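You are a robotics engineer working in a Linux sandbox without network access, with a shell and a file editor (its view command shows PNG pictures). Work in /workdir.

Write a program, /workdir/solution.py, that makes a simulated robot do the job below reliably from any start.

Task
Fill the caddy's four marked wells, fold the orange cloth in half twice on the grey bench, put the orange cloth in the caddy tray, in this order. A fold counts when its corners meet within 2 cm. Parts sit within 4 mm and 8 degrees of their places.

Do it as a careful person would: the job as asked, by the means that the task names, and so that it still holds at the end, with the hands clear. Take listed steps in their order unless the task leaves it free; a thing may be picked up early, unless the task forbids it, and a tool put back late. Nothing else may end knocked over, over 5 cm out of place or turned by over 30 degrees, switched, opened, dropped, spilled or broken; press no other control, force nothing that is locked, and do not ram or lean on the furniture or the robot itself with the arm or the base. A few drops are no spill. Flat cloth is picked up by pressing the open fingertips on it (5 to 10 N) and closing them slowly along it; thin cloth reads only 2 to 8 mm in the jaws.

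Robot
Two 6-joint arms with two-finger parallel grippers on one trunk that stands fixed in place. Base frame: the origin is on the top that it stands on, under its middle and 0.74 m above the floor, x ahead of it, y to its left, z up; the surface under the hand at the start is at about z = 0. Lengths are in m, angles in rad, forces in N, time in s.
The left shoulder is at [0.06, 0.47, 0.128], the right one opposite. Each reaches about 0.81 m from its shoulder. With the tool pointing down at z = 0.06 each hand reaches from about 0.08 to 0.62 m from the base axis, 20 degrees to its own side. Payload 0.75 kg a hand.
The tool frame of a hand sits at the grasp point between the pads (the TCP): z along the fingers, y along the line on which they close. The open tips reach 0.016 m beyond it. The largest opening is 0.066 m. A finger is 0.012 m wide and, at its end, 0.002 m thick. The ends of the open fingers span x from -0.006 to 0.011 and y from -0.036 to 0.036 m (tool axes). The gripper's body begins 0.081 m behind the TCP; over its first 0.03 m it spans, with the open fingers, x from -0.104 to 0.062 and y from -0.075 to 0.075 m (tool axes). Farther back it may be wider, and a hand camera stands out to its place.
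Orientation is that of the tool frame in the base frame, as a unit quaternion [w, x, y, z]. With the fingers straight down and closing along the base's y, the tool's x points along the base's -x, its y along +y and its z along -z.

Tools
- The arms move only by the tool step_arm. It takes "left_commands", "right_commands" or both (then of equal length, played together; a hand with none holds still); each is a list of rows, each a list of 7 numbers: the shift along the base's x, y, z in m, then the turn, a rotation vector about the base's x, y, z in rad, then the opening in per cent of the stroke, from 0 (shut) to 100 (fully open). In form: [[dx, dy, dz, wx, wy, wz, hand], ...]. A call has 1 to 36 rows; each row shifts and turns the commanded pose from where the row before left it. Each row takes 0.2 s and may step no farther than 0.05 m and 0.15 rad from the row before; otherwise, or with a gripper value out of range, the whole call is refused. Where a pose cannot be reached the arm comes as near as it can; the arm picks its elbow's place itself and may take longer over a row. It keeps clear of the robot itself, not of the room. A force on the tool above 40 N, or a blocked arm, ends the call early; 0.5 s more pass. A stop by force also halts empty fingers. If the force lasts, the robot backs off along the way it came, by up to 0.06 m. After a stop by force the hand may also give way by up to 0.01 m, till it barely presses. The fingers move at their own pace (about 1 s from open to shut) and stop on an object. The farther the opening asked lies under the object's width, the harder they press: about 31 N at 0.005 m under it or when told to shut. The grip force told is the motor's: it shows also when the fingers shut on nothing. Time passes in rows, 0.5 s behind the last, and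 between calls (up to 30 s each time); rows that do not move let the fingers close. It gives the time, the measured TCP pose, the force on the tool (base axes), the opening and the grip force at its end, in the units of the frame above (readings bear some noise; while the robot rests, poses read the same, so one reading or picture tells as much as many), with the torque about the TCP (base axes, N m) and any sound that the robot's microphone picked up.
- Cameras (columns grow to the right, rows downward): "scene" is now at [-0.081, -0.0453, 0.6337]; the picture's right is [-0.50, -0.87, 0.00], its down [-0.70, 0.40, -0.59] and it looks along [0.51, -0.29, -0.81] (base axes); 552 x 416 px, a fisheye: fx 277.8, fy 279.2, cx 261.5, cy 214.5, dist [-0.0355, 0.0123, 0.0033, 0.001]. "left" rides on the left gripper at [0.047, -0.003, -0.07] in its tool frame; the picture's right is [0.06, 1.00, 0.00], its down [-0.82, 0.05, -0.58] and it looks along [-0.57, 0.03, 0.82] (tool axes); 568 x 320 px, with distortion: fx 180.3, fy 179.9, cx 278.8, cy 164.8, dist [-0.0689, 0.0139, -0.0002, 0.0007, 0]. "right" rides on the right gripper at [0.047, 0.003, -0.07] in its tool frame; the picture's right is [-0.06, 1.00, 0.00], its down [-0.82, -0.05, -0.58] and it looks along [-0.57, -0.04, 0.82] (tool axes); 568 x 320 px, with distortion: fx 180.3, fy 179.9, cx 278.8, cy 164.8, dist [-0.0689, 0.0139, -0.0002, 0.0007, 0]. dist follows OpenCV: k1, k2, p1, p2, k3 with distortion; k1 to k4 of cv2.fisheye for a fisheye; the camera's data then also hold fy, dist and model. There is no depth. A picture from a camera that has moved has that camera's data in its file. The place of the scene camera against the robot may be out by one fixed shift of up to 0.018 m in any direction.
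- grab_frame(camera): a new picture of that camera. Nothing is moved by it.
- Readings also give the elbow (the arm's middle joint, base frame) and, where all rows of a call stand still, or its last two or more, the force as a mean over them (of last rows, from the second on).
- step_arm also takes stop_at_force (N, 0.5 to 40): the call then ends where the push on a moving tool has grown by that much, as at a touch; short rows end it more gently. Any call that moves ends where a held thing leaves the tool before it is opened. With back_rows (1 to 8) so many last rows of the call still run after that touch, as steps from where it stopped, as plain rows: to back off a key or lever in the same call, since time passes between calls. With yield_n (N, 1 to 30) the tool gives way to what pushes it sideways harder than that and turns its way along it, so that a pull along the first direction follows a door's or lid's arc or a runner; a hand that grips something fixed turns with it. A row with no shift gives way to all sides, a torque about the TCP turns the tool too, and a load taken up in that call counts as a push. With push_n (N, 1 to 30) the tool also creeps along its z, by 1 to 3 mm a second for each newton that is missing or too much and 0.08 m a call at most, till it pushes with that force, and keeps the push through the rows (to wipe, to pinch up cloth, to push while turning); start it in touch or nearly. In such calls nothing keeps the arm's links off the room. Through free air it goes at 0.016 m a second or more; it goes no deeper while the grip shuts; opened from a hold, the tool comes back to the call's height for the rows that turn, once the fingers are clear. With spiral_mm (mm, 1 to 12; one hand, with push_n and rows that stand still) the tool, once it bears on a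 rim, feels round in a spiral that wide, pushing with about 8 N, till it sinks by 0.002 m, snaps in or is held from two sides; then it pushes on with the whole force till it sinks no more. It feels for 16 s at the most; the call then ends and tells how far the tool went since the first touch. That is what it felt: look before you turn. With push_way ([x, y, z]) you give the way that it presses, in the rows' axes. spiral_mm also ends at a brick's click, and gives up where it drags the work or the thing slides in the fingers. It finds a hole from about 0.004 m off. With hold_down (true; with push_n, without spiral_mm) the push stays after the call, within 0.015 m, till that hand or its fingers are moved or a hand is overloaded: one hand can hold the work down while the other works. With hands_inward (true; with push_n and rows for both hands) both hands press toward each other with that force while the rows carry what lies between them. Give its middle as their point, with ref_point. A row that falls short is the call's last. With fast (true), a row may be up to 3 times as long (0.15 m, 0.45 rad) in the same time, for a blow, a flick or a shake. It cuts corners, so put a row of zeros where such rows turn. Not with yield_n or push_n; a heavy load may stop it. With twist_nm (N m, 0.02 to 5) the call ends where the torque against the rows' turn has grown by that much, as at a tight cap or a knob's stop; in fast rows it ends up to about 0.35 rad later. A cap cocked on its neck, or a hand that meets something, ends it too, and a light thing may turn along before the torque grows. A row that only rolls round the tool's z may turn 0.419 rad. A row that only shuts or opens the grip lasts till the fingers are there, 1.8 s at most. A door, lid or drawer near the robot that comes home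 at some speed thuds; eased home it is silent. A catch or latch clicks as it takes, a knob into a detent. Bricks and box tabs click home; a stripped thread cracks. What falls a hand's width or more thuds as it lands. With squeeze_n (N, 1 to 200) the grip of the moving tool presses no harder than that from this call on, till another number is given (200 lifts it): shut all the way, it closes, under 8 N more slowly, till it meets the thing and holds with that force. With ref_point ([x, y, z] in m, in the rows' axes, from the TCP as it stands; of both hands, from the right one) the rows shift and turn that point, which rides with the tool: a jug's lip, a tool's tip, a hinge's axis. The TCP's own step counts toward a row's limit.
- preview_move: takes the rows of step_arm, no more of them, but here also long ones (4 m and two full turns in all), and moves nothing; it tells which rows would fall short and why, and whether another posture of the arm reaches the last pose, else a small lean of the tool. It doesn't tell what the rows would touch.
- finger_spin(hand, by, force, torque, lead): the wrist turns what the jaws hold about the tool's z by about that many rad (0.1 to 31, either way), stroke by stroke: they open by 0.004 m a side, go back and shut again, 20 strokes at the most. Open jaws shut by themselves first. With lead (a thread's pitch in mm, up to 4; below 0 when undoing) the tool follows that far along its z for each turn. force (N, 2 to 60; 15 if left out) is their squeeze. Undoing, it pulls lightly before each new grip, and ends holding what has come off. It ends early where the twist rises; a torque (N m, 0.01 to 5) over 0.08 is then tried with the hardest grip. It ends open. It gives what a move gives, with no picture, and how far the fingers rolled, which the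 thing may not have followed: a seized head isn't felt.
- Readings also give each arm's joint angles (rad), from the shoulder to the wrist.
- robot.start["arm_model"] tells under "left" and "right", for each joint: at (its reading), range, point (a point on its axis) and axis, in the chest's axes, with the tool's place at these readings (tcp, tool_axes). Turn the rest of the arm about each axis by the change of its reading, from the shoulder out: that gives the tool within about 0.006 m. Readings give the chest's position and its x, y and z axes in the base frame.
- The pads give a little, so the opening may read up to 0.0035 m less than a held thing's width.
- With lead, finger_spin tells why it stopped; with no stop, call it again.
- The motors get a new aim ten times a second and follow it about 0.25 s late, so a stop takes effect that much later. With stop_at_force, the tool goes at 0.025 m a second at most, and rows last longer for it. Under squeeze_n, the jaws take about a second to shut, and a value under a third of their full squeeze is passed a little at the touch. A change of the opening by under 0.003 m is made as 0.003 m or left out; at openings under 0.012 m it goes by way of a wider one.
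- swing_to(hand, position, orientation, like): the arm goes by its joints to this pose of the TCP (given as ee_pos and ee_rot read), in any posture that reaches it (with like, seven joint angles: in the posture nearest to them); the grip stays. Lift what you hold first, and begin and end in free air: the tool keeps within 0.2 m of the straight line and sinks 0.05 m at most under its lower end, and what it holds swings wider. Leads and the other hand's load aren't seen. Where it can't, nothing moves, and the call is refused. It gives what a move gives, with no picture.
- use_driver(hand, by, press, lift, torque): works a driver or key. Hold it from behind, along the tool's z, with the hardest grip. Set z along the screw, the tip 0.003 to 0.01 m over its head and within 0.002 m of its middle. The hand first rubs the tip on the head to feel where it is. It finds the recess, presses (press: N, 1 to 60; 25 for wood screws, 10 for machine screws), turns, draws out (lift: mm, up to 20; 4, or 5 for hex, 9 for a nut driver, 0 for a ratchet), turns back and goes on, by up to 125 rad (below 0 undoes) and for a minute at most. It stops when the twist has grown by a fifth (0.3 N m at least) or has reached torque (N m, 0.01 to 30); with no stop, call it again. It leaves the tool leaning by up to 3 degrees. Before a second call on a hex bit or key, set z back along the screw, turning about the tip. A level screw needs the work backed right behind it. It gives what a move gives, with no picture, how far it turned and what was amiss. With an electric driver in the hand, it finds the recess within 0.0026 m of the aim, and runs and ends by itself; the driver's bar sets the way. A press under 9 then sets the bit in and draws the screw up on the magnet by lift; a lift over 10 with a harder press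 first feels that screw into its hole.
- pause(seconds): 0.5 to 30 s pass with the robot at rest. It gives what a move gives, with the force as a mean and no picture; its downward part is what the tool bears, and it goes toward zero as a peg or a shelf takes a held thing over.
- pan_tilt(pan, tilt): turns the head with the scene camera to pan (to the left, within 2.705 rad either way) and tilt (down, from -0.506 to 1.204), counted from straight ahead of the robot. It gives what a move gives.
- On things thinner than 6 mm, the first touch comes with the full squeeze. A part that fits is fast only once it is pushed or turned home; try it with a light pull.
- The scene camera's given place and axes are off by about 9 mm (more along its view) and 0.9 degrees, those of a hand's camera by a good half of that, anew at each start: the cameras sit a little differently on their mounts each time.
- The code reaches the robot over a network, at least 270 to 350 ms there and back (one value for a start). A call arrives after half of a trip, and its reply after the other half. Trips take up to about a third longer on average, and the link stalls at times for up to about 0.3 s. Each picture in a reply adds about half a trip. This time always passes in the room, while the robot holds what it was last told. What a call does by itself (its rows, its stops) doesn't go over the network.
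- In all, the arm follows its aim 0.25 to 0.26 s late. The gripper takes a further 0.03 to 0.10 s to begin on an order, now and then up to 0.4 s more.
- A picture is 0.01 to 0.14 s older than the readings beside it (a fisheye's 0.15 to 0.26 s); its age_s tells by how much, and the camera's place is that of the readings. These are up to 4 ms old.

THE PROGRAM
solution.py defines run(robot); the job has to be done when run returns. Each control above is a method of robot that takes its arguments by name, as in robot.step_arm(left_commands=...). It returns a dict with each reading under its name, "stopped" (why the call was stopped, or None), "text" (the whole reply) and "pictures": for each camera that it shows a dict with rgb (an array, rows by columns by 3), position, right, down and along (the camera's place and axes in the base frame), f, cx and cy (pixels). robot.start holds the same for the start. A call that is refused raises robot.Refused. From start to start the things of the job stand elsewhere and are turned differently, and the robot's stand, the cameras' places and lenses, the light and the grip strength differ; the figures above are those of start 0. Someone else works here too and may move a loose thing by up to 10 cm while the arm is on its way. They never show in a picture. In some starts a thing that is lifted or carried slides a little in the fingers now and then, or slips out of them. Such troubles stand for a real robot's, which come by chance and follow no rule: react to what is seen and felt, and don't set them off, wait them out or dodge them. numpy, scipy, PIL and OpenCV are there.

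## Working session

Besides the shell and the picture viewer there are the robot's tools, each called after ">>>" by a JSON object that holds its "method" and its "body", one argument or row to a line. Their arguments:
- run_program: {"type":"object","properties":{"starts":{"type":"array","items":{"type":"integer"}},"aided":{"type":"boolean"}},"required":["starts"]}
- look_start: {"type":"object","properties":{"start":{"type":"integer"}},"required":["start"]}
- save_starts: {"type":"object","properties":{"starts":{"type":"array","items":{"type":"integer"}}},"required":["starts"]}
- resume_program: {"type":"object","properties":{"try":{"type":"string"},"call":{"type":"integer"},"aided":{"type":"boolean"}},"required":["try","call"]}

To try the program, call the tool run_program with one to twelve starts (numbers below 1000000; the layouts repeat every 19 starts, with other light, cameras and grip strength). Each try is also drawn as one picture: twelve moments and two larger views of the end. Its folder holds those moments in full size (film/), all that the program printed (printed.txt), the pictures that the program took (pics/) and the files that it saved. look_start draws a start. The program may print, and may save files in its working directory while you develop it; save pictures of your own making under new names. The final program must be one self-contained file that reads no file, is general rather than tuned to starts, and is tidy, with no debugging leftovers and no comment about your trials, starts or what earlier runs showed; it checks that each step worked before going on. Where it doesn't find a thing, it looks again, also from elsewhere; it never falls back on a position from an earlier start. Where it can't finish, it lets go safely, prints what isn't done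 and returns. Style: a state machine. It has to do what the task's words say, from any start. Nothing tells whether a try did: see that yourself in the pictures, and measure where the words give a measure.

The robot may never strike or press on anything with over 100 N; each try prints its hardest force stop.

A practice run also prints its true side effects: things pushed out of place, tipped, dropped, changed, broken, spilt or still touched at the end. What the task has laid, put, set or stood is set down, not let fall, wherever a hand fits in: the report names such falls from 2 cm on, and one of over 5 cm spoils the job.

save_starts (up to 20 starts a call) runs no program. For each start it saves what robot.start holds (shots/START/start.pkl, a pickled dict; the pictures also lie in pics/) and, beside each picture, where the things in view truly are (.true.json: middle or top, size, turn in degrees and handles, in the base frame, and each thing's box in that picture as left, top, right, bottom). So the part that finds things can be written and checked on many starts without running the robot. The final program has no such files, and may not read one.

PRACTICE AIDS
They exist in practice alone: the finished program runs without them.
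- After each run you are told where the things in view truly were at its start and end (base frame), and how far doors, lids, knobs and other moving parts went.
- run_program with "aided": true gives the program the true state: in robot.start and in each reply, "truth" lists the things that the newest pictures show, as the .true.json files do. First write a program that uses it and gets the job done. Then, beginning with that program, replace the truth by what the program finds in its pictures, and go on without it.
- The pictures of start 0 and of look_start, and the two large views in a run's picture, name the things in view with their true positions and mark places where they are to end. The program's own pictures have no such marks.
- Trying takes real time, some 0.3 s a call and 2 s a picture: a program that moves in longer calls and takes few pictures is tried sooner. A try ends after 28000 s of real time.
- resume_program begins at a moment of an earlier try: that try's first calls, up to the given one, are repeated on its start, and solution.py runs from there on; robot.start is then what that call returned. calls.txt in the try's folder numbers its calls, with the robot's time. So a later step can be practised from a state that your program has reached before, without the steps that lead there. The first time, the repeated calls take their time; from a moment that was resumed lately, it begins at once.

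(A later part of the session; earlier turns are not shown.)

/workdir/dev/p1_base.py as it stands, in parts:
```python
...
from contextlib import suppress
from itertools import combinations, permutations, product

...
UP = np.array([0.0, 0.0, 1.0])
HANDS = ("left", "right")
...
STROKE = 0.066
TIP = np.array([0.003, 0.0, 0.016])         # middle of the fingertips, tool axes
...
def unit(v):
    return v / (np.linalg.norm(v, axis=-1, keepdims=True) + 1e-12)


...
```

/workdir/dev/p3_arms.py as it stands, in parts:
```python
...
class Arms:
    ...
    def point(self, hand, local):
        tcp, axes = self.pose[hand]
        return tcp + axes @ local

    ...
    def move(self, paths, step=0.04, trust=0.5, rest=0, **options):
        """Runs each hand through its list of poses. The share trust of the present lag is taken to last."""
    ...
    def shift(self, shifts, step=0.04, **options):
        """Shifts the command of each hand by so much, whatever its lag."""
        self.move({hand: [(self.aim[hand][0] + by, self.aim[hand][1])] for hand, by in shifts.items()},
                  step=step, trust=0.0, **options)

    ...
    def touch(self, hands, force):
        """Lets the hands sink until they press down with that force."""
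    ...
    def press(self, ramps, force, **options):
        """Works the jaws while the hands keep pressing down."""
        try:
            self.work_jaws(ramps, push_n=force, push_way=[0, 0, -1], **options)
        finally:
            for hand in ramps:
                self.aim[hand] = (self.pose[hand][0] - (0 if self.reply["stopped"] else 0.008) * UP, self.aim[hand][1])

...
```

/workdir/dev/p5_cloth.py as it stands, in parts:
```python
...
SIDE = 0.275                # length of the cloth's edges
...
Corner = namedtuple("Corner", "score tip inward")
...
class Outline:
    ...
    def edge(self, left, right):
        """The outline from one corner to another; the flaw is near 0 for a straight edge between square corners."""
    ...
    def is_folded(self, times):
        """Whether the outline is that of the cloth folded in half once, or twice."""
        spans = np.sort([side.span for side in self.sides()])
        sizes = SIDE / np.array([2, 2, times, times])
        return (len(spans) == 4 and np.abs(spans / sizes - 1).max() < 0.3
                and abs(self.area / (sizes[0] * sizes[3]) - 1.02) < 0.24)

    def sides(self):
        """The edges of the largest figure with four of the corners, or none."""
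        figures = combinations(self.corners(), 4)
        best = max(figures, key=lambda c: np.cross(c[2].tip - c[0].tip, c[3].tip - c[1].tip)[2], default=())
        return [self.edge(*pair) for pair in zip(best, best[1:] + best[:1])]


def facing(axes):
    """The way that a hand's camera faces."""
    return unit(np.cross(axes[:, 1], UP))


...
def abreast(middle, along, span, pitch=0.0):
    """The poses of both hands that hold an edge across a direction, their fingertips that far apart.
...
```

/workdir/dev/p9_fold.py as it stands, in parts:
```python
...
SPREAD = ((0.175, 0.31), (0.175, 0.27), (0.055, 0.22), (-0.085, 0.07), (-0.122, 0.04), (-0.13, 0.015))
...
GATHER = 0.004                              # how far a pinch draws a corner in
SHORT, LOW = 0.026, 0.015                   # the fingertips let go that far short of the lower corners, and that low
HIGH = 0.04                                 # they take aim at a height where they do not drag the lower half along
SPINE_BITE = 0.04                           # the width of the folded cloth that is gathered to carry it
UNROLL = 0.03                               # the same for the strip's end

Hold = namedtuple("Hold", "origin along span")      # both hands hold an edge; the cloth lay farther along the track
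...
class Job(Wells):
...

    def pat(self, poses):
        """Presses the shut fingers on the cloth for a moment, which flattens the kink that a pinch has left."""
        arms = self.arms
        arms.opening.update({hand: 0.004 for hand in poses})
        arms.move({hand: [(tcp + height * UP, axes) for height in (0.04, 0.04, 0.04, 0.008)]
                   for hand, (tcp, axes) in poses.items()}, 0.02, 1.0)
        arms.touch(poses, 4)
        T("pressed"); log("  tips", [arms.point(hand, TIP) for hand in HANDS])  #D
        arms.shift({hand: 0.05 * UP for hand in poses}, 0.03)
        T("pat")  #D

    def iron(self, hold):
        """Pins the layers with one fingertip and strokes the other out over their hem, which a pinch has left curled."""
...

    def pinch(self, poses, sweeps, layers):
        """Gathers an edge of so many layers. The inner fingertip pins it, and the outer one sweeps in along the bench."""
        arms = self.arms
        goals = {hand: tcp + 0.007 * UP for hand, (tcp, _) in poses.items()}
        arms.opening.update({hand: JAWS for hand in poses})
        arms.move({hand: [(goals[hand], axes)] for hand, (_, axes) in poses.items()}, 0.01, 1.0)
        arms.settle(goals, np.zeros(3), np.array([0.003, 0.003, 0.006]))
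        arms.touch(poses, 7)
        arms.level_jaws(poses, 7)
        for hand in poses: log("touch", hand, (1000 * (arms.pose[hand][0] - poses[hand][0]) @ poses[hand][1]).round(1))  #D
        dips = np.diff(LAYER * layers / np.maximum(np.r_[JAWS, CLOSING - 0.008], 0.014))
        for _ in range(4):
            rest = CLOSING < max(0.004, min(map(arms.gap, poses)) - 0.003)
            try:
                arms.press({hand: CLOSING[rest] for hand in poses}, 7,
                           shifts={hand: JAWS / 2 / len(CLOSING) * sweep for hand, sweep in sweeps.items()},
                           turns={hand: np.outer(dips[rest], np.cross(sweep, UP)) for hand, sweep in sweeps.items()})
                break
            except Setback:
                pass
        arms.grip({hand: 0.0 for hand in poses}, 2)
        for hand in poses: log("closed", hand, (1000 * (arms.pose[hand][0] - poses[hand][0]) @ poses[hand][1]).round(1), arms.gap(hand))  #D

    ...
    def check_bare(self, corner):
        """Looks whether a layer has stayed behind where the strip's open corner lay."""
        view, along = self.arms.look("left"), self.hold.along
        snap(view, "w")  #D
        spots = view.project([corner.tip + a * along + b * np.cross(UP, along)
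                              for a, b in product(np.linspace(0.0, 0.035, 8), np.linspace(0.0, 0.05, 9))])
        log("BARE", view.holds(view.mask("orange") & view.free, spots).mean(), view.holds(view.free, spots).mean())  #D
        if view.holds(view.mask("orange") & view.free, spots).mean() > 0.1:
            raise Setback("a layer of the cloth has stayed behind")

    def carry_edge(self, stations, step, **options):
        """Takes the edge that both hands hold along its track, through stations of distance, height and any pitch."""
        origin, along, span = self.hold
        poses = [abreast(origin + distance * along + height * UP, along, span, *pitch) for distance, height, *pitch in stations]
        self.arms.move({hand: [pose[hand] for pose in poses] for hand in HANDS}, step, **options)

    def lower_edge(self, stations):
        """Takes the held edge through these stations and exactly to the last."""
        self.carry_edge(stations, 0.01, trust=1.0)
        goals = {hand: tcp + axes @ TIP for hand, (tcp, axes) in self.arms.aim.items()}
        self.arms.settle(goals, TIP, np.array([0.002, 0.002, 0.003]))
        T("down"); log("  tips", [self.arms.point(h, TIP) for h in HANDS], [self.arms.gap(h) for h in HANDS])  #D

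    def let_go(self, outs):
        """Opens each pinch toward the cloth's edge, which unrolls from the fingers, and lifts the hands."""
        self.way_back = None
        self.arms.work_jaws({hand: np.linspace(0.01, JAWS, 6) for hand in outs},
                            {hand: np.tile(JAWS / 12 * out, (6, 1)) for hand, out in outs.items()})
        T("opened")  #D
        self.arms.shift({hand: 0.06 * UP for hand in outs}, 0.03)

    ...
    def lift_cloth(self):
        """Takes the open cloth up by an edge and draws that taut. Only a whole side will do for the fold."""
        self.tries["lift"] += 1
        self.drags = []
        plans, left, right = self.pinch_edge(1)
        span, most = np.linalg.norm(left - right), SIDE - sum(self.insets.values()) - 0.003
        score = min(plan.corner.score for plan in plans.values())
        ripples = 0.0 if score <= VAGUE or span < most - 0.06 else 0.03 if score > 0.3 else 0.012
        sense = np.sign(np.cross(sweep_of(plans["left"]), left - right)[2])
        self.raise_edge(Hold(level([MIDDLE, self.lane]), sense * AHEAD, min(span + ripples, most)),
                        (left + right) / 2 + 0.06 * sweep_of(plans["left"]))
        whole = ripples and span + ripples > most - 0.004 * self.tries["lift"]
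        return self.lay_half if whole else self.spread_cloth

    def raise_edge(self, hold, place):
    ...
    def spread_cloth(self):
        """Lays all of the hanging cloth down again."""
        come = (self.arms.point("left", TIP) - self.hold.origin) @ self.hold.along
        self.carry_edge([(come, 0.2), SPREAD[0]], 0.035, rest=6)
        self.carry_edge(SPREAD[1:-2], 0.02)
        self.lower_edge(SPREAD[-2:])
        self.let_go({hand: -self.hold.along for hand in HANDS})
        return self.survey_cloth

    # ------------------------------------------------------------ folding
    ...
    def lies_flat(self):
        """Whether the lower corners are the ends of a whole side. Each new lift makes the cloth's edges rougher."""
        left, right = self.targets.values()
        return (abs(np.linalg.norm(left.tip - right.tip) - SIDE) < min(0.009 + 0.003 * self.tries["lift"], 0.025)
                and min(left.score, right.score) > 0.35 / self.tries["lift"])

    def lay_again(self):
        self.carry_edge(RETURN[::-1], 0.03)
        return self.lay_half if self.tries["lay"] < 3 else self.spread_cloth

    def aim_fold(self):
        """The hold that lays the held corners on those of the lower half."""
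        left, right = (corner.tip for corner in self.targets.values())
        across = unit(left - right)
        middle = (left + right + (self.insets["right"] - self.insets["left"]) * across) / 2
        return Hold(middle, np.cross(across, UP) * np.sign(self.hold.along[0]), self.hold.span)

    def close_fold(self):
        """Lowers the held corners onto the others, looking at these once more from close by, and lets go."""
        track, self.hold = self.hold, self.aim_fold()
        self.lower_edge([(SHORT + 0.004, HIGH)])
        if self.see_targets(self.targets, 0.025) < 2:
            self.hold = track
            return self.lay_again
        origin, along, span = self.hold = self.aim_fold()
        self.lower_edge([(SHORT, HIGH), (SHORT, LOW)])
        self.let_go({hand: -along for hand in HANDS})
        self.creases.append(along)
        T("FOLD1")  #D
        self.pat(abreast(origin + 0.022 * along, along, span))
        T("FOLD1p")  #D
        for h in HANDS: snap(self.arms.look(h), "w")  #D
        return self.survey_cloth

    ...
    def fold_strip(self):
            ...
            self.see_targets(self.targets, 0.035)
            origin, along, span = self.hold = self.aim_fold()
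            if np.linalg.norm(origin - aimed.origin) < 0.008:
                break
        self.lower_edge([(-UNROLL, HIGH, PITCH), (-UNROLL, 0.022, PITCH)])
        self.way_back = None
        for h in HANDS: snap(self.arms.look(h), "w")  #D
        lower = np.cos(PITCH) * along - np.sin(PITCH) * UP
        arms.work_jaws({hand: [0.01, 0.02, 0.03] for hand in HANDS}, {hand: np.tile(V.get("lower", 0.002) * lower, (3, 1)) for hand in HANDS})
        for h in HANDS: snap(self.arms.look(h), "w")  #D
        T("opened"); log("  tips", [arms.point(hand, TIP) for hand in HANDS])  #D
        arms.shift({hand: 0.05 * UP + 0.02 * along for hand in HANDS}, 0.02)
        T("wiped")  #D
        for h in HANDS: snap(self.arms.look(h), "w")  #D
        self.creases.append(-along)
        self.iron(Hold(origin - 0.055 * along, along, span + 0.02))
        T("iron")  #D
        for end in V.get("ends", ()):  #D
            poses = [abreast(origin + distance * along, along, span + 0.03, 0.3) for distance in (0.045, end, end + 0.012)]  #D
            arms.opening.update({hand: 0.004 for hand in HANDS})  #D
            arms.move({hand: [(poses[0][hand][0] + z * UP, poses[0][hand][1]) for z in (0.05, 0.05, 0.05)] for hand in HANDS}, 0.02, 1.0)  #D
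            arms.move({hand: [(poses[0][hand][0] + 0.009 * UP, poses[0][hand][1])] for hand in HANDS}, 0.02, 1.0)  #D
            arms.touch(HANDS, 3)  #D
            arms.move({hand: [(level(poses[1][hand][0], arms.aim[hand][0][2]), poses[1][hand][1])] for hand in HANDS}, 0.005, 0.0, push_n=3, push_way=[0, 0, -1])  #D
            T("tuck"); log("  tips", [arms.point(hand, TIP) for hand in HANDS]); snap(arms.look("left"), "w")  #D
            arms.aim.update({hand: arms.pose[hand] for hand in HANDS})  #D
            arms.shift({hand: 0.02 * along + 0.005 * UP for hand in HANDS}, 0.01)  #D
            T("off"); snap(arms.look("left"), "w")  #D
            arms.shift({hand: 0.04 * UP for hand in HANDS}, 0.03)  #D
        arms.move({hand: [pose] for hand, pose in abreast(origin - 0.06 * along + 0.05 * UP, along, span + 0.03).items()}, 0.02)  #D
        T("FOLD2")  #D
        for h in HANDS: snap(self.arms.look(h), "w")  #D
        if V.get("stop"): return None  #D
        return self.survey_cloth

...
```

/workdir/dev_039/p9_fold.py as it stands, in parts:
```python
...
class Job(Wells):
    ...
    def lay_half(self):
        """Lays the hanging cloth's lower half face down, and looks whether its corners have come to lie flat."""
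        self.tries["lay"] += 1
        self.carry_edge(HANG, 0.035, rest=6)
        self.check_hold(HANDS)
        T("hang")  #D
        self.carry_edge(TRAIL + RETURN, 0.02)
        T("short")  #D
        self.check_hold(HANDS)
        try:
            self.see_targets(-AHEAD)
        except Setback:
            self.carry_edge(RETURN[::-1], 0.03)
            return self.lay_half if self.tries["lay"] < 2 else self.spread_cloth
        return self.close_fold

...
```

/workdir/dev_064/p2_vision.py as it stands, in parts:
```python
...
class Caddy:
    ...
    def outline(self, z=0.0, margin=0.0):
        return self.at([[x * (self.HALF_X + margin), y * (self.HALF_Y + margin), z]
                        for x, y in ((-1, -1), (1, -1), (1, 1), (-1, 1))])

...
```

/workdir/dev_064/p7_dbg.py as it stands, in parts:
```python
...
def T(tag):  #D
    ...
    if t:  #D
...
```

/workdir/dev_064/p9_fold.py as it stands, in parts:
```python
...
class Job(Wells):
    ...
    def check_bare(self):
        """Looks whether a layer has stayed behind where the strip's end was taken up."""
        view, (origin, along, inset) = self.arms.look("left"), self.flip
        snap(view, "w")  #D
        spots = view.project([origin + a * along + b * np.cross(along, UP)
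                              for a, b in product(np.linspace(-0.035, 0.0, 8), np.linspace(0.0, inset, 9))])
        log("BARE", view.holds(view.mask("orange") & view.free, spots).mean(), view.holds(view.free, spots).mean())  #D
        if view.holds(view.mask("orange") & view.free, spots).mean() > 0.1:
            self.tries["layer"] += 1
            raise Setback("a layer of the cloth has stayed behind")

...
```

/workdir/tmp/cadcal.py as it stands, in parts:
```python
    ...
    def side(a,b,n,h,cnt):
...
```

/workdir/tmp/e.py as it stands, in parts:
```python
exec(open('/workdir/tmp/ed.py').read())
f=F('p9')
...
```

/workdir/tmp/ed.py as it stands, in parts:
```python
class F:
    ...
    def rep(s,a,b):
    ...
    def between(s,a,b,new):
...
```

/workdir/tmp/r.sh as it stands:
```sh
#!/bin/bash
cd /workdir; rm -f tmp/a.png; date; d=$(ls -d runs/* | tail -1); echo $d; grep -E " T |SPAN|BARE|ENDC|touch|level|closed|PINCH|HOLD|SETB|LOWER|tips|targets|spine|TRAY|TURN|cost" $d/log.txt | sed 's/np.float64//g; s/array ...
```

View /workdir/tmp/a.png

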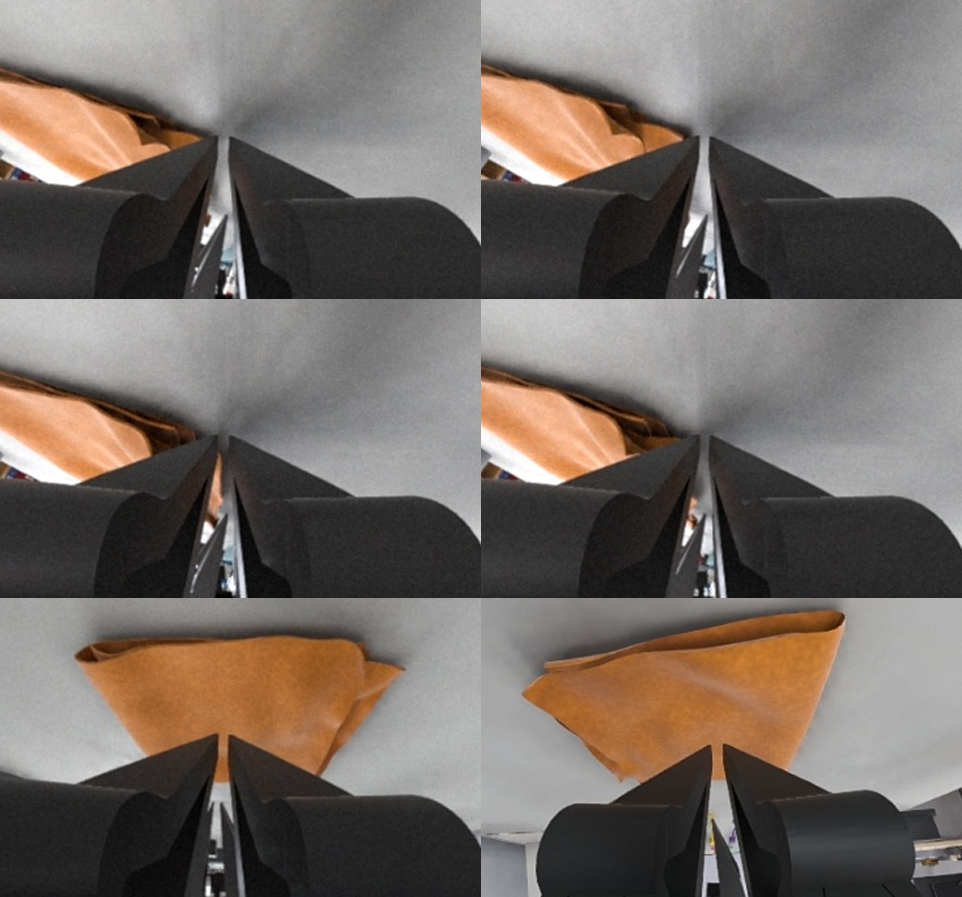

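```bash
cd /workdir; cat tmp/p1.py | head -30; python tmp/p1.py 064 | cut -c1-230; python tmp/q.py 064 | cut -c1-700
```

```text
import sys,re,glob,numpy as np
# first-fold pinches: sink while closing, gap, fold error
for pre in sys.argv[1:]:
  for d in sorted(glob.glob(f'/workdir/runs/{pre}_start*')):
    L=[re.sub(r'np\.float64|array','',l) for l in open(d+'/log.txt')]
    for i,l in enumerate(L):
        if ' T FOLD1p' in l:
            j=max(k for k in range(i) if 'STATE lift_cloth' in L[k]); seg=L[j:i+1]; out=[]
            for h in ('left','right'):
                v=lambda tag:[np.array(re.findall(r'-?\d+\.?\d*',s.split(h)[1]),float) for s in seg if f' {tag} {h}' in s]
                t,c,hold=v('touch')[0],v('closed')[0],[s for s in seg if f'HOLD {h}' in s]
                out.append(f"{h[0]} sink {c[2]-t[2]:4.1f} adv {abs(c[1]-t[1]):4.1f} gap {1000*float(hold[1].split()[3]):.1f} {hold[1].split('(',1)[1].strip()}")
            print(d.split('/')[-1],' | '.join(out),l.split('meet')[1].strip())
064_start0 l sink -0.1 adv 27.4 gap 1.9 3, ([-2, 11, 11])) | r sink  0.8 adv 18.6 gap 2.2 0, ([  0, -24,   1])) [7, 9]
064_start1 l sink -0.6 adv 28.7 gap 2.4 3, ([-4, 18, 21])) | r sink  1.3 adv 26.7 gap 1.9 0, ([-10, -10,   8])) [7, 26]
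064_start10 l sink -1.0 adv 26.9 gap 1.9 2, ([-2, -1, 13])) | r sink -0.6 adv 23.4 gap 1.9 3, ([  1, -12,  18])) [12, 14]
064_start13 l sink -0.1 adv 26.6 gap 2.5 3, ([-2, -1, 15])) | r sink -0.3 adv 25.0 gap 2.2 0, ([ -2, -11,  -2])) [7, 28]
064_start2 l sink  2.0 adv 23.0 gap 2.0 3, ([-14,   5, -14])) | r sink -0.5 adv 28.5 gap 2.0 0, ([ -1, -15,  -2])) [8, 25]
064_start3 l sink  0.4 adv 23.8 gap 2.2 2, ([-4, 23, -4])) | r sink  1.7 adv 21.9 gap 2.1 1, ([ -1, -19,   5])) [10, 11]
064_start4 l sink  0.7 adv 24.2 gap 3.4 1, ([-1, 22, 13])) | r sink  0.1 adv 22.9 gap 2.2 2, ([ -4, -18,  -2])) [3, 9]
064_start6 l sink  0.1 adv 25.8 gap 2.2 3, ([-4,  7,  3])) | r sink  0.7 adv 20.1 gap 2.5 0, ([ -4, -11,   9])) [10, 13]
064_start8 l sink -0.1 adv 25.8 gap 2.3 0, ([ 0, 15, -3])) | r sink  0.5 adv 21.1 gap 1.9 3, ([ -4, -12,   8])) [12, 16]
064_start9 l sink -0.8 adv 26.4 gap 5.0 3, ([-7,  3, 19])) | r sink  0.3 adv 22.3 gap 2.0 0, ([-11, -20,  -9])) [10, 26]
--0: #105 A0.27 dragF #119 A0.63 dragN #133 A0.63 dragF #144 A0.86 #155 PINCH227 low[((0.84),/0.84,0.84 low[((0.86),/0.86,0.88 #168 **FOLD1[9,9] #174 **FOLD1p[7,9] #179 A0.5 turn-88[ #188 A0.48 [7,9] #197 PINCHFlip(origin=([0.4528, bare0.0 low0.6022582000472632/ low0.4491329262442023/ #222 **FOLD2[13,17,18,20,25,35] #226 A0.25 turn11[ #235 A0.25 [12,17,18,21,24,34] #243 CARRY #252 **END[7,17,28,33,41,44] #261 **END[6,14,29,32,43,46]
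--1: #124 A0.3 dragF #138 A0.57 dragN #152 A0.81 dragF #163 A0.84 #175 PINCH223 low[((0.86),/0.86,0.67 low[((0.92),/0.92,0.8 #188 **FOLD1[5,29] #194 **FOLD1p[7,26] #199 A0.55 turn-90[ #208 A0.53 [8,23] #217 PINCHFlip(origin=([0.4462, bare0.36 #219!!a layer of the cloth has stayed behind #225 A0.53 #234 PINCHFlip(origin=([0.4457, bare0.73 #236!!a layer of the cloth has stayed behind #242 A0.53 #251 PINCHFlip(origin=([0.4416, bare0.58 #253!!a layer of the cloth has stayed behind #259 A0.53 #268 PINCHFlip(origin=([0.4395, bare0.52 #270!!a layer of the cloth has stayed behind #276 A0.53 #285 PINCHFlip(origin=([0.4371, bare0.52 #287!!a layer of the cloth has stayed behind #293 A0.52 #302 PINCHFli
--2: #129 A0.32 dragF #143 A0.33 dragN #157 A0.59 #168 PINCH235 low[((0.88),/0.88,0.62 low[((0.85),/0.85,0.76 #181 **FOLD1[7,25] #186 **FOLD1p[8,25] #191 A0.51 turn-88[ #201 A0.5 [6,26] #210 PINCHFlip(origin=([0.4255, bare0.0 low0.9210267076741612/ low0.8322610280927302/ #233 **FOLD2[11,15,16,33,45,45] #237 A0.27 turn-7[ #246 A0.27 [11,20,22,34,44,45] #253 CARRY #262 **END[19,33] #270 **END[20,30] #278 **END[19,32] #286 **END[19,31]
--3: #139 A0.3 dragF #153 A0.6 dragN #167 A0.5 dragF #181 A0.76 #193 PINCH132 spread #203 A0.66 #215 PINCH223 low[((0.85),/0.85,0.76 low[((0.85),/0.85,0.78 low[((0.94),/0.94,0.75 spread #239 A1.01 #251 PINCH233 low[((0.77),/0.77,0.04 low[((0.72),/0.72,0.33 low[((0.72),/0.72,0.36 spread #276 A1.0 #287 PINCH217 low[((0.77),/0.77,0.77 low[((0.76),/0.76,0.86 #304 **FOLD1[9,11] #310 **FOLD1p[10,11] #315 A0.49 turn88[ #324 A0.49 [9,10] #333 PINCHFlip(origin=([0.425 bare0.0 low0.81132379868675/ low0.7420117058377966/ #357 **FOLD2[8,12,16,29,39,41]
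--4: #123 A0.31 dragF #137 A0.52 dragN #150 A0.73 #161 PINCH220 low[((0.43),/0.43,0.86 low[((0.58),/0.58,0.89 low[((0.59),/0.59,0.95 spread #188 A0.97 #199 PINCH216 low[((0.65),/0.65,0.68 low[((0.63),/0.63,0.82 #214 **FOLD1[3,6] #220 **FOLD1p[3,9] #225 A0.5 turn-91[ #234 A0.51 [3,8] #243 PINCHFlip(origin=([0.4291, bare0.0 #247!!the cloth's corner is not where it was #253 A0.48 dragF #267 A0.48 dragN #281 A0.49 #292 PINCH224 lowunseen/ low[((0.44),/0.44,0.2 lowunseen/ spread #315 A0.45 #326 PINCH223 lowunseen/ lowunseen/ lowunseen/ spread
--5: #129 A0.29 dragF #143 A0.45 dragN #157 A0.47 dragF #171 A0.57 #182 PINCH106 spread #192 A0.62 #204 PINCH232 lowunseen/ lowunseen/ lowunseen/ spread #229 A0.93 #240 PINCH223 low[((0.08),/0.08,0.62 low[((0.09),/0.09,0.71 low[((0.09),/0.09,0.65 spread #264 A0.93 #275 PINCH194 low[((0.06),/0.06,0.71 low[((0.05),/0.05,0.68 low[((0.05),/0.05,0.66 spread
--6: #130 A0.28 dragF #144 A0.56 dragN #158 A0.53 dragF #171 A0.7 #182 PINCH226 low[((0.84),/0.84,0.88 low[((0.88),/0.88,0.87 #195 **FOLD1[10,14] #201 **FOLD1p[10,13] #206 A0.49 turn-92[ #215 A0.47 [10,16] #224 PINCHFlip(origin=([0.4434, bare0.0 low0.506208409077829/ low0.4659942758843014/ #247 **FOLD2[6,7,14,16,20,20] #251 A0.24 turn3[ #260 A0.24 [6,7,14,16,19,20] #268 CARRY #277 **END[5,8,16,17,19,21]
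--8: #142 A0.29 dragF #156 A0.8 dragN #167 A0.87 #178 PINCH235 low[((0.75),/0.75,0.93 low[((0.84),/0.84,0.88 #191 **FOLD1[12,22] #197 **FOLD1p[12,16] #202 A0.47 turn90[ #211 A0.47 [15,16] #220 PINCHFlip(origin=([0.4384, bare0.0 low0.10347612697442239/ low0.08410300363897164/ #245 **FOLD2[12,13,18,21,30,35] #249 A0.27 turn-11[ #258 A0.27 [12,12,18,22,30,36] dragF #269 A0.28 dragN #283 A0.28 #295 PINCH78 spread #306 A0.24 dragF #320!!the cloth is not in sight #324!!the cloth is not in sight #328!!the cloth is not in sight #332!!the cloth is not in sight #336!!the cloth is not in sight #340!!the cloth is not in sight #344!!the cloth is not in sight #348!!the cloth is not in sight
--9: #121 A0.27 dragF #135 A0.48 dragN #149 A0.5 #160 PINCH220 low[((0.86),/0.86,0.85 low[((0.85),/0.85,0.87 #174 **FOLD1[8,26] #179 **FOLD1p[10,26] #184 A0.55 turn-95[ #193 A0.53 [10,28] #202 PINCHFlip(origin=([0.4226, bare0.0 low0.2921681839007998/ low0.28138639392560527/ #225 **FOLD2[11,13,18,21,25,28] #229 A0.25 turn1[ #238 A0.25 [11,11,18,21,28,30] #247 CARRY #256 **END[12,27,28,35,53,58] #263 **END[12,27,28,36,53,59] #271 **END[12,26,28,35,53,58] #278 **END[12,26,28,36,53,59]
--10: #136!!the wells cannot be made out #179 A0.38 dragF #193 A0.53 dragN #207 A0.51 dragF #220 A0.65 #232 PINCH214 low[((0.86),/0.86,0.33 low[((0.85),/0.85,0.3 low[((0.85),/0.85,0.26 spread #257 A1.0 #269 PINCH224 low[((0.77),/0.77,0.84 low[((0.88),/0.88,0.8 low[((0.87),/0.87,0.84 spread #293 A1.01 #305 PINCH222 low[((0.47),/0.47,0.57 low[((0.44),/0.44,0.88 #322 **FOLD1[12,13] #327 **FOLD1p[12,14]
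--11: #148 A0.28 dragF #162 A0.5 dragN #176 A0.48 dragF #190 A0.51 dragN #204 A0.49 #217 PINCH167 #220!!the cloth is not in the fingers #224 A0.5 dragF #238 A0.54 dragN #252 A0.51 #256!!stopped in row 3 (left hand): the arm was blocked  #258!!stopped in row 5 (right hand): the force on the to #262 A0.51 dragF #276 A0.52 dragN #290 A0.49 #291!!stopped in row 18 (left hand): the force on the to #295 A0.5 dragF #309 A0.53 dragN #323 A0.5 #335 PINCH187 spread #347 A0.53 dragN #361 A0.75 #372 PINCH224 lowunseen/ lowunseen/ lowunseen/ spread
--13: #152 A0.3 dragF #166 A0.38 dragN #180 A0.52 #191 PINCH234 low[((0.9),/0.9,0.64 low[((0.9),/0.9,0.79 #204 **FOLD1[12,28] #210 **FOLD1p[7,28] #215 A0.49 turn-92[ #224 A0.48 [8,27] #233 PINCHFlip(origin=([0.4349, bare0.0 low0.7116412039584058/ low0.5224655122384954/ #255 **FOLD2[6,14,15,18,18,24] #259 A0.26 turn10[ #268 A0.26 [5,15,15,17,19,24] #276 CARRY #285 **END[4,14,18,20,27,30]
```

```bash
cd /workdir; for s in 3 4 10 5; do echo "-- $s"; grep -E "PAIR|PINCH |LOWER \[|T (short|survey|before)|STATE (spread|close)" runs/064_start$s/log.txt | sed 's/np.float64//g; s/array//g' | awk '/PAIR/{p=1} p' | awk '/T short/{if(last=="s")next; last="s"} /PAIR/{last=""} {print}' | cut -c1-170 | head -32; done
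```

```text
-- 3
#181 PAIR -1.2 177 132 [((0.9), -138, 0), ((0.4), 42, 26)]
#187 T before 0.74 0.022 [382 202   1] [271  90   6] [471 -87   1] [628 132   1] meet []
#193 PINCH 132 {'left': (0.01399259048340611), 'right': (0.023303460261171506)} [0.05, (0.7)]
#194 == STATE spread_cloth 360.3 spray bottle
#203 T survey 0.65 0.029 [214 127   1] [210  55   4] [477  71   1] [433 276   1] meet []
#203 PAIR 0.7 272 -88 [((1.6), -178, 0), ((0.5), 2, 9)]
#209 T before 0.65 0.029 [214 127   1] [210  55   4] [477  71   1] [433 276   1] meet []
#215 PINCH 223 {'left': (0.01153906648614953), 'right': (0.02250364060374239)} [(0.95), (0.59)]
#218 T short 0.57 0.068 [449  -3   1] [356  -2  61] [356 261  53] [431 272   1] meet []
#220 LOWER [((0.85), ([0.4257, 0.2776, 0.    ]), (3, ([ 5, -6,  1]))), ((0.76), ([ 0.4414, -0.0151,  0.    ]), (0, ([ 8, 12,  1])))]
#225 LOWER [((0.85), ([0.426, 0.276, 0.   ]), (3, ([ 5, -6,  1]))), ((0.78), ([ 0.442 , -0.0167,  0.    ]), (0, ([ 8, 12,  1])))]
#230 LOWER [((0.94), ([0.4271, 0.2747, 0.    ]), (3, ([ 5, -6,  1]))), ((0.75), ([ 0.4423, -0.0177,  0.    ]), (0, ([ 8, 12,  1])))]
#231 == STATE spread_cloth 448.6 spray bottle
#239 T survey 0.98 0.014 [268 -27   1] [528  -1   7] [514 261   1] [251 247   1] meet []
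#239 PAIR 0.7 282 -178 [((0.1), -88, 9), ((0.1), 92, 9)]
#245 T before 0.98 0.014 [268 -27   1] [528  -1   7] [514 261   1] [251 247   1] meet []
#251 PINCH 233 {'left': (0.020764035194012893), 'right': (0.024536035319971606)} [(0.94), (0.87)]
#254 T short 0.56 0.073 [369   1  45] [300   2   9] [303 268  16] [369 248  73] meet []
#256 LOWER [((0.77), ([0.2921, 0.2626, 0.    ]), (2, ([11,  5, 16]))), ((0.04), ([ 0.3136, -0.0088,  0.    ]), (1, ([-14,  11,   9])))]
#261 LOWER [((0.72), ([0.2929, 0.2573, 0.    ]), (2, ([11,  7, 16]))), ((0.33), ([0.29  , 0.0024, 0.    ]), (1, ([17, -5,  9])))]
#266 LOWER [((0.72), ([0.2897, 0.2552, 0.    ]), (2, ([11,  7, 16]))), ((0.36), ([0.2942, 0.0007, 0.    ]), (1, ([17, -6,  9])))]
#267 == STATE spread_cloth 532.9 spray bottle
#276 T survey 0.97 0.015 [211  -4  12] [468  -4   9] [479 264   1] [207 263   1] meet []
#276 PAIR 1.9 268 -1 [((0.4), -91, 9), ((0.5), 89, 26)]
#282 T before 0.97 0.015 [211  -4  12] [468  -4   9] [479 264   1] [207 263   1] meet []
#287 PINCH 217 {'left': (0.017975627127117838), 'right': (0.021939283258837965)} [(0.82), (0.28)]
#290 T short 0.51 0.075 [413 -30   9] [359  -8  71] [350 256  57] [422 238   7] meet []
#292 LOWER [((0.77), ([0.4208, 0.2442, 0.    ]), (3, ([ 1, -6,  7]))), ((0.77), ([ 0.4133, -0.0352,  0.    ]), (0, ([0, 5, 9])))]
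#292 == STATE close_fold 586.7 spray bottle
#298 LOWER [((0.76), ([0.4203, 0.2419, 0.    ]), (3, ([ 1, -4,  7]))), ((0.86), ([ 0.4163, -0.0342,  0.    ]), (0, ([-2,  3,  9])))]
#315 T survey 0.48 0.018 [435 -45  10] [424 -49  11] [403 219   3] [411 224   7] meet [10, 11]
#324 T survey 0.47 0.019 [449 242   9] [450 232  11] [187 194   3] [182 201   7] meet [9, 10]
-- 4
#150 PAIR 1.3 275 5 [((0.2), -85, 9), ((0.3), 95, 17)]
#156 T before 0.73 0.021 [401 274   1] [229 189   1] [183 130   8] [420  -1   4] meet []
#161 PINCH 220 {'left': (0.020434910009619785), 'right': (0.02362841980761712)} [(0.97), (0.65)]
#164 T short 0.55 0.079 [352 271  52] [423 267   1] [433  -2   5] [351  13  79] meet []
#166 LOWER [((0.43), ([0.4274, 0.2575, 0.    ]), (1, ([-4, 10,  1]))), ((0.86), ([ 0.4368, -0.001 ,  0.    ]), (2, ([-4, -1,  5])))]
#171 LOWER [((0.58), ([0.4293, 0.2574, 0.    ]), (1, ([-4,  9,  1]))), ((0.89), ([ 0.4359, -0.0043,  0.    ]), (2, ([-4, -1,  6])))]
#176 LOWER [((0.59), ([0.4279, 0.2572, 0.    ]), (1, ([-4,  9,  1]))), ((0.95), ([ 0.4324, -0.0046,  0.    ]), (2, ([-4,  0,  6])))]
#177 == STATE spread_cloth 325.4 air duster
#188 T survey 0.96 0.018 [512 270   4] [252 254  13] [260 -17   1] [525  11  18] meet []
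#188 PAIR 0.8 273 -178 [((0.1), -88, 9), ((0.1), 92, 9)]
#194 T before 0.96 0.018 [512 270   4] [252 254  13] [260 -17   1] [525  11  18] meet []
#199 PINCH 216 {'left': (0.02032844378518013), 'right': (0.02237049934711175)} [(0.52), (0.92)]
#202 T short 0.5 0.065 [308 280  13] [367 270  64] [366   5  53] [304  18   1] meet []
#204 LOWER [((0.65), ([0.3042, 0.2749, 0.    ]), (0, ([ 4,  5, 13]))), ((0.68), ([0.3056, 0.01  , 0.    ]), (3, ([-2,  8,  1])))]
#204 == STATE close_fold 377.9 air duster
#210 LOWER [((0.63), ([0.302 , 0.2783, 0.    ]), (0, ([ 1,  6, 13]))), ((0.82), ([0.3057, 0.0142, 0.    ]), (3, ([-2,  7,  1])))]
#225 T survey 0.5 0.021 [292 284   5] [289 282  14] [300  17   3] [298  18   1] meet [3, 9]
#234 T survey 0.5 0.021 [447 249   6] [445 252  14] [183 224   3] [182 226   1] meet [3, 8]
#238 T before 0.5 0.021 [447 249   6] [445 252  14] [183 224   3] [182 226   1] meet [3, 8]
#243 PINCH Flip(origin=([0.4291, 0.1993, 0.    ]), along=([-0.9941, -0.108 ,  0.    ]), inset=(0.0424833298427412)) 0.025576453610573157
#253 T survey 0.47 0.028 [456 231   8] [453 251  19] [192 226   3] [190 228   1] meet [3, 23]
#267 T survey 0.47 0.028 [624 127   2] [635 145  10] [388 254   3] [388 256   1] meet [2, 22]
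#281 T survey 0.48 0.026 [386 142   4] [381 163  12] [131  80   3] [129  85   1] meet [5, 23]
#281 PAIR 1.6 273 106 [((1.3), -164, 9), ((0.4), 16, 0)]
#287 T before 0.48 0.026 [386 142   4] [381 163  12] [131  80   3] [129  85   1] meet [5, 23]
#292 PINCH 224 {'left': (0.015575962690125709), 'right': (0.013329620527603007)} [(0.62), (0.64)]
#295 T short 0.27 0.068 [365 276  54] [364 261  68] [359   2  54] [348  16  39] meet [20, 23]
#301 LOWER [((0.44), ([0.3558, 0.2495, 0.    ]), (0, ([13, 27, 55]))), ((0.2), ([0.3425, 0.0138, 0.    ]), (3, ([ 8,  1, 40])))]
#306 == STATE spread_cloth 580.2 air duster
#315 T survey 0.46 0.023 [195 230   9] [177 211   7] [233 -31   1] [233 -16   1] meet [15, 26]
#315 PAIR 1.3 288 9 [((0.1), -81, 9), ((0.2), 99, 9)]
#321 T before 0.46 0.023 [195 230   9] [177 211   7] [233 -31   1] [233 -16   1] meet [15, 26]
-- 10
#220 PAIR 1.2 276 160 [((0.6), -110, 9), ((3.5), 85, 9)]
#226 T before 0.63 0.035 [310  19   1] [440  80   1] [636 136   1] [402 274   1] meet []
#232 PINCH 214 {'left': (0.020273481234848695), 'right': (0.023184604477770526)} [(0.94), (0.88)]
#235 T short 0.55 0.068 [366  17  57] [304  24   1] [284 287   7] [366 291  52] meet []
#237 LOWER [((0.86), ([0.2778, 0.2901, 0.    ]), (2, ([ 6, -3,  7]))), ((0.33), ([0.2882, 0.0387, 0.    ]), (1, ([ 16, -15,   1])))]
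#242 LOWER [((0.85), ([0.2821, 0.2914, 0.    ]), (2, ([ 6, -2,  7]))), ((0.3), ([0.2871, 0.0395, 0.    ]), (1, ([ 16, -15,   1])))]
#247 LOWER [((0.85), ([0.2806, 0.2906, 0.    ]), (2, ([ 6, -3,  7]))), ((0.26), ([0.286 , 0.0396, 0.    ]), (1, ([ 15, -16,   1])))]
#248 == STATE spread_cloth 502.6 spray bottle
#257 T survey 0.98 0.016 [213  10   2] [475  32  11] [474 295   1] [215 282   3] meet []
#257 PAIR 0.8 275 -86 [((1.7), -176, 9), ((0.4), 4, 9)]
#263 T before 0.98 0.016 [213  10   2] [475  32  11] [474 295   1] [215 282   3] meet []
#269 PINCH 224 {'left': (0.010948450736580014), 'right': (0.02394300386285817)} [(0.17), (0.86)]
#272 T short 0.55 0.072 [359  23  72] [362 285  62] [414 320   6] [451  51  10] meet []
#274 LOWER [((0.77), ([0.413 , 0.3231, 0.    ]), (2, ([ 1, -3,  6]))), ((0.84), ([0.4518, 0.0689, 0.    ]), (3, ([ -1, -18,  10])))]
#279 LOWER [((0.88), ([0.4148, 0.3186, 0.    ]), (2, ([ 1, -4,  6]))), ((0.8), ([0.4502, 0.0618, 0.    ]), (3, ([ -1, -17,  10])))]
#284 LOWER [((0.87), ([0.4153, 0.3191, 0.    ]), (2, ([ 2, -3,  6]))), ((0.84), ([0.4524, 0.0628, 0.    ]), (3, ([ -1, -17,  10])))]
#285 == STATE spread_cloth 592.6 spray bottle
#293 T survey 0.97 0.014 [524  26  14] [519 289  14] [252 296   1] [255  22   5] meet []
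#293 PAIR 0.7 279 -179 [((0.2), -89, 9), ((0.1), 91, 0)]
#299 T before 0.97 0.014 [524  26  14] [519 289  14] [252 296   1] [255  22   5] meet []
#305 PINCH 222 {'left': (0.022764551345766167), 'right': (0.018759292293072848)} [(0.88), (0.81)]
#308 T short 0.51 0.082 [294  27   1] [307 292   7] [368 274  60] [369  30  82] meet []
#310 LOWER [((0.47), ([0.3063, 0.3011, 0.    ]), (1, ([ 1, -9,  7]))), ((0.57), ([0.2892, 0.0357, 0.    ]), (0, ([ 5, -9,  1])))]
#310 == STATE close_fold 646.4 spray bottle
#316 LOWER [((0.44), ([0.3086, 0.3017, 0.    ]), (1, ([ -2, -10,   7]))), ((0.88), ([0.2896, 0.0357, 0.    ]), (0, ([  4, -10,   1])))]
-- 5
#171 PAIR -1.1 158 161 [((0.5), -109, 0), ((0.8), 71, 34)]
#177 T before 0.57 0.028 [389 222   1] [320  93  12] [422  63  13] [633 109   1] meet []
#182 PINCH 106 {'left': (0.017209838664734606), 'right': (0.02792225172912648)} [(0.76), 0.05]
#183 == STATE spread_cloth 355.3 air duster
#192 T survey 0.62 0.027 [212 175   4] [202  39  12] [458 -26   1] [456 191   1] meet []
#192 PAIR 1.5 262 -103 [((0.3), -13, 9), ((1.7), 167, 17)]
#198 T before 0.62 0.027 [212 175   4] [202  39  12] [458 -26   1] [456 191   1] meet []
#204 PINCH 232 {'left': (0.017467095690541744), 'right': (0.0033306125204819693)} [(0.3), (0.96)]
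#207 T short 0.48 0.066 [320 274   5] [364 240  62] [362 -21  36] [297   3   2] meet []
#220 == STATE spread_cloth 441.8 air duster
#229 T survey 0.92 0.015 [435 286   8] [191 239  10] [226 -17   1] [475  15   1] meet []
#229 PAIR 0.9 274 7 [((0.3), -83, 9), ((0.9), 97, 34)]
#235 T before 0.92 0.015 [435 286   8] [191 239  10] [226 -17   1] [475  15   1] meet []
#240 PINCH 223 {'left': (0.0193299469414974), 'right': (0.02273227270291933)} [(0.84), (0.89)]
#243 T short 0.5 0.072 [354 234  70] [397 240  13] [422 -17  15] [361 -23  60] meet []
#245 LOWER [((0.08), ([0.3988, 0.2388, 0.    ]), (1, ([-2,  1, 13]))), ((0.62), ([ 0.427 , -0.0219,  0.    ]), (2, ([-5,  5, 15])))]
#250 LOWER [((0.09), ([0.4067, 0.2281, 0.    ]), (1, ([-4,  8, 13]))), ((0.71), ([ 0.4242, -0.0282,  0.    ]), (2, ([-4,  5, 16])))]
#255 LOWER [((0.09), ([0.4036, 0.2332, 0.    ]), (1, ([-3,  2, 13]))), ((0.65), ([ 0.4233, -0.0283,  0.    ]), (2, ([-4,  5, 16])))]
#256 == STATE spread_cloth 525.5 air duster
#264 T survey 0.91 0.014 [529 236  10] [274 231  11] [264 -32   1] [524 -21   3] meet []
#264 PAIR 2.1 259 0 [((0.3), -90, 9), ((4.0), 76, 34)]
#270 T before 0.91 0.014 [529 236  10] [274 231  11] [264 -32   1] [524 -21   3] meet []
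#275 PINCH 194 {'left': (0.017041667474415257), 'right': (0.023424435036784593)} [(0.74), (0.41)]
#278 T short 0.48 0.075 [368 238  69] [380 245  13] [409 -14  16] [360 -25  65] meet [57]
#280 LOWER [((0.06), ([0.3853, 0.233 , 0.    ]), (1, ([-5, 12, 13]))), ((0.71), ([ 0.4126, -0.0195,  0.    ]), (2, ([-4,  6, 16])))]
#285 LOWER [((0.05), ([0.389, 0.22 , 0.   ]), (1, ([-11,  25,  12]))), ((0.68), ([ 0.4125, -0.02  ,  0.    ]), (2, ([-4,  5, 16])))]
#290 LOWER [((0.05), ([0.3856, 0.2158, 0.    ]), (1, ([-11,  26,  13]))), ((0.66), ([ 0.4053, -0.0229,  0.    ]), (2, ([-3,  5, 16])))]
#291 == STATE spread_cloth 607.0 air duster
```

```bash
cd /workdir; cat > tmp/e1.py <<'E'
exec(open('/workdir/tmp/ed.py').read())
f=F('p9')
f.between('''        self.iron(Hold(origin - 0.055''','''        T("FOLD2")  #D''','''        self.iron(origin - UNROLL * along, along)
''')
f.between('''    def pat(self''','''    def pinch(self, poses''','''    def iron(self, middle, out):
        """Flattens the kinks that the pinches have left: one fingertip pins the cloth, the other strokes out over its edge."""
        arms, poses = self.arms, abreast(middle - 0.022 * out, out, self.hold.span + 0.016, -0.07)
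        arms.opening.update({hand: 0.004 for hand in HANDS})
        arms.move({hand: [(tcp + height * UP, axes) for height in (0.05, 0.05, 0.05, 0.01)]
                   for hand, (tcp, axes) in poses.items()}, 0.02, 1.0)
        arms.touch(HANDS, 5)
        T("pressed")  #D
        ramp = np.linspace(0.004, STROKE, 11)
        arms.press({hand: ramp[1:] for hand in HANDS}, 5, shifts={hand: (ramp[1] - ramp[0]) / 2 * out for hand in HANDS})
        arms.shift({hand: 0.06 * UP for hand in HANDS}, 0.03)
        T("ironed")  #D

''')
f.rep('''        self.pat(abreast(origin + 0.022 * along, along, span))
''','''        self.iron(origin + SHORT * along, -along)
''')
f.rep('''        self.lower_edge(SPREAD[-2:])
        self.let_go({hand: -self.hold.along for hand in HANDS})
''','''        self.lower_edge(SPREAD[-2:])
        self.let_go({hand: -along for hand in HANDS})
        self.iron(origin + SPREAD[-1][0] * along, -along)
''')
f.rep('''        come = (self.arms.point("left", TIP) - self.hold.origin) @ self.hold.along
        self.carry_edge([(come, 0.2), SPREAD[0]], 0.035, rest=6)
''','''        origin, along, _ = self.hold
        self.carry_edge([((self.arms.point("left", TIP) - origin) @ along, 0.2), SPREAD[0]], 0.035, rest=6)
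''')
f.rep('''        whole = ripples and span + ripples > most - 0.004 * self.tries["lift"]
        return self.lay_half if whole else self.spread_cloth''','''        whole = ripples and span + ripples > most - 0.004 * self.tries["lift"]
        flat = self.outline.area > (0.95 - 0.04 * self.tries["lift"]) * SIDE ** 2
        return self.lay_half if whole and flat else self.spread_cloth''')
f.rep('''Only a whole side will do for the fold."""''','''Only a whole side of a flat cloth will do for the fold."""''')
f.rep('''< min(0.009 + 0.003 * self.tries["lift"], 0.025)
                and min(left.score, right.score) > 0.35 / self.tries["lift"])''','''< 0.025
                and min(left.score, right.score) > 0.4 / self.tries["lift"] ** 1.5)''')
f.rep('''        return self.lay_half if self.tries["lay"] < 3 else''','''        return self.lay_half if self.tries["lay"] < 2 else''')
f.rep('''        origin, along, span = self.hold = self.aim_fold()
        self.lower_edge([(SHORT, HIGH), (SHORT, LOW)])''','''        origin, along, _ = self.hold = self.aim_fold(LEAD)
        self.lower_edge([(SHORT, HIGH), (SHORT, LOW)])''')
f.rep('''        track, self.hold = self.hold, self.aim_fold()
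''','''        track, self.hold = self.hold, self.aim_fold(LEAD)
''')
f.between('''    def aim_fold(self''','''    def close_fold''','''    def aim_fold(self, lead=0.0):
        """The hold that lays the held corners on those of the lower half, or so much to the left of their track."""
        left, right = (corner.tip for corner in self.targets.values())
        across = unit(left - right)
        along = np.cross(across, UP) * np.sign(self.hold.along[0])
        middle = (left + right + (self.insets["right"] - self.insets["left"]) * across) / 2
        return Hold(middle + lead * np.cross(UP, along), along, self.hold.span)

''')
f.rep('''UNROLL = 0.03                               # the same for the strip's end
''','''UNROLL = 0.037                              # the strip's end is let go that far short of its other end
LEAD = 0.007                                # the strip's top layer lies that far ahead, as its fold will take less cloth
''')
f.rep('SHORT, LOW = 0.026, 0.015','SHORT, LOW = 0.028, 0.015')
f.rep('+ b * np.cross(UP, along)','+ b * np.cross(along, UP)')
f.rep('V.get("lower", 0.002)','0.002')
f.rep('''            origin, along, span = self.hold = self.aim_fold()
            if np''','''            origin, along, _ = self.hold = self.aim_fold()
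            if np''')
g=F('p5')
g.between('''        spans = np.sort([side.span''','''def facing(''','''        spans = np.sort([side.span for side in self.sides()])
        sizes = SIDE / np.array([2, 2, times, times])
        return np.abs(spans / sizes - 1.1).max() < 0.35 and abs(self.area / (sizes[0] * sizes[3]) - 1.02) < 0.25

    def sides(self):
        """The edges of the least rectangle round the outline."""
        tips = np.c_[cv2.boxPoints(cv2.minAreaRect(np.float32(self.points[:, :2]))), np.zeros(4)]
        alongs = unit(np.roll(tips, -1, 0) - tips)
        corners = [Corner(1.0, *corner) for corner in zip(tips, unit(alongs - np.roll(alongs, 1, 0)))]
        return [self.edge(*pair) for pair in zip(corners, corners[1:] + corners[:1])]


''')
E
python tmp/e1.py; sed -i 's/from itertools import combinations, permutations/from itertools import permutations/' dev/p1_base.py; grep -n combinations dev/p*.py; python - <<'E'
import cv2,numpy as np
for a in (0,0.3,1.2,2):
    R=np.array([[np.cos(a),-np.sin(a)],[np.sin(a),np.cos(a)]]); p=np.float32(np.array([[0,0],[.27,0],[.27,.13],[0,.13],[.1,.05]])@R.T)
    b=cv2.boxPoints(cv2.minAreaRect(p)); print(np.cross(np.r_[b[1]-b[0],0],np.r_[b[2]-b[1],0])[2])
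E
grep -n "def judge_strip" -A14 dev/p9*.py; grep -n "def fold_strip" -A42 dev/p9*.py
```

```text
0.0351
0.0351
0.035099998
0.035099998
245:    def judge_strip(self):
246-        """The strip is folded away from the robot, with the first crease on the right."""
247-        sides, obstacles = self.outline.sides(), self.obstacles()
248-        end = max(sides, key=lambda side: side.out @ np.cross(self.creases[0], UP))
249-        along = unit(sides[[side is end for side in sides].index(True) - 2].middle - end.middle)
250-        goals = np.array([[0.21, self.lane + y, 0.0] for y in np.arange(-0.04, 0.06, 0.01)])
251-        costs = np.minimum([flip_cost(goal, AHEAD, obstacles) for goal in goals], 15)
252-        self.lead = Lead(end._replace(out=-along), goals[gaussian_filter1d(costs, 1.5, mode="nearest").argmin()], -AHEAD, SIDE)
253-        log("ENDCOST", flip_cost(end.middle, along, obstacles), end.middle, along, self.lead.goal, costs.min())  #D
254-        ready = along[0] > 0.95 and flip_cost(end.middle, along, obstacles) < costs.min() + 5
255-        return self.lift_strip if ready else self.turn_strip
256-
257-    def judge_square(self):
258-        """The folded cloth is brought up beside the tray, with its spine, the first crease, ahead."""
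259-        edge = max(self.outline.sides(), key=lambda side: side.out @ self.creases[0])
395:    def fold_strip(self):
396-        """Lowers the held end just short of the other end, and strokes it forward out of the fingers."""
397-        arms, (origin, along, span), guesses = self.arms, self.hold, {}
398-        self.hold = Hold(origin + (NEAR - origin[0]) * along, along, span)
399-        self.carry_edge(FLIP, 0.02)
400-        T("over")  #D
401-        for hand in HANDS:
402-            tip, inside = level(arms.point(hand, TIP)), facing(arms.pose[hand][1])
403-            guesses[hand] = Corner(1.0, tip + 0.04 * along - self.insets[hand] * inside, unit(inside - along))
404-        for h in HANDS: snap(self.arms.look(h), "w")  #D
405-        if not self.see_targets(guesses, 0.05):
406-            raise Setback("the strip's other end is not in sight")
407-        for _ in range(3):
408-            aimed = self.hold = self.aim_fold()
409-            self.lower_edge([(-UNROLL - 0.004, HIGH, PITCH)])
410-            self.check_hold(HANDS)
411-            self.see_targets(self.targets, 0.035)
412-            origin, along, _ = self.hold = self.aim_fold()
413-            if np.linalg.norm(origin - aimed.origin) < 0.008:
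414-                break
415-        self.lower_edge([(-UNROLL, HIGH, PITCH), (-UNROLL, 0.022, PITCH)])
416-        self.way_back = None
417-        for h in HANDS: snap(self.arms.look(h), "w")  #D
418-        lower = np.cos(PITCH) * along - np.sin(PITCH) * UP
419-        arms.work_jaws({hand: [0.01, 0.02, 0.03] for hand in HANDS}, {hand: np.tile(0.002 * lower, (3, 1)) for hand in HANDS})
420-        for h in HANDS: snap(self.arms.look(h), "w")  #D
421-        T("opened"); log("  tips", [arms.point(hand, TIP) for hand in HANDS])  #D
422-        arms.shift({hand: 0.05 * UP + 0.02 * along for hand in HANDS}, 0.02)
423-        T("wiped")  #D
424-        for h in HANDS: snap(self.arms.look(h), "w")  #D
425-        self.creases.append(-along)
426-        self.iron(origin - UNROLL * along, along)
427-        T("FOLD2")  #D
428-        for h in HANDS: snap(self.arms.look(h), "w")  #D
429-        if V.get("stop"): return None  #D
430-        return self.survey_cloth
431-
432-    # ------------------------------------------------------------ moving the folded cloth
433-
434-    def course(self):
435-        """The places of the folded cloth's middle and the ways that its leading edge faces, from here to the goal."""
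436-        edge, goal, facing_there, depth = self.lead
437-        angle, shares = np.clip(wrap(bearing(facing_there) - bearing(edge.out)), -1.9, 1.9), np.linspace(0, 1, 7)
```

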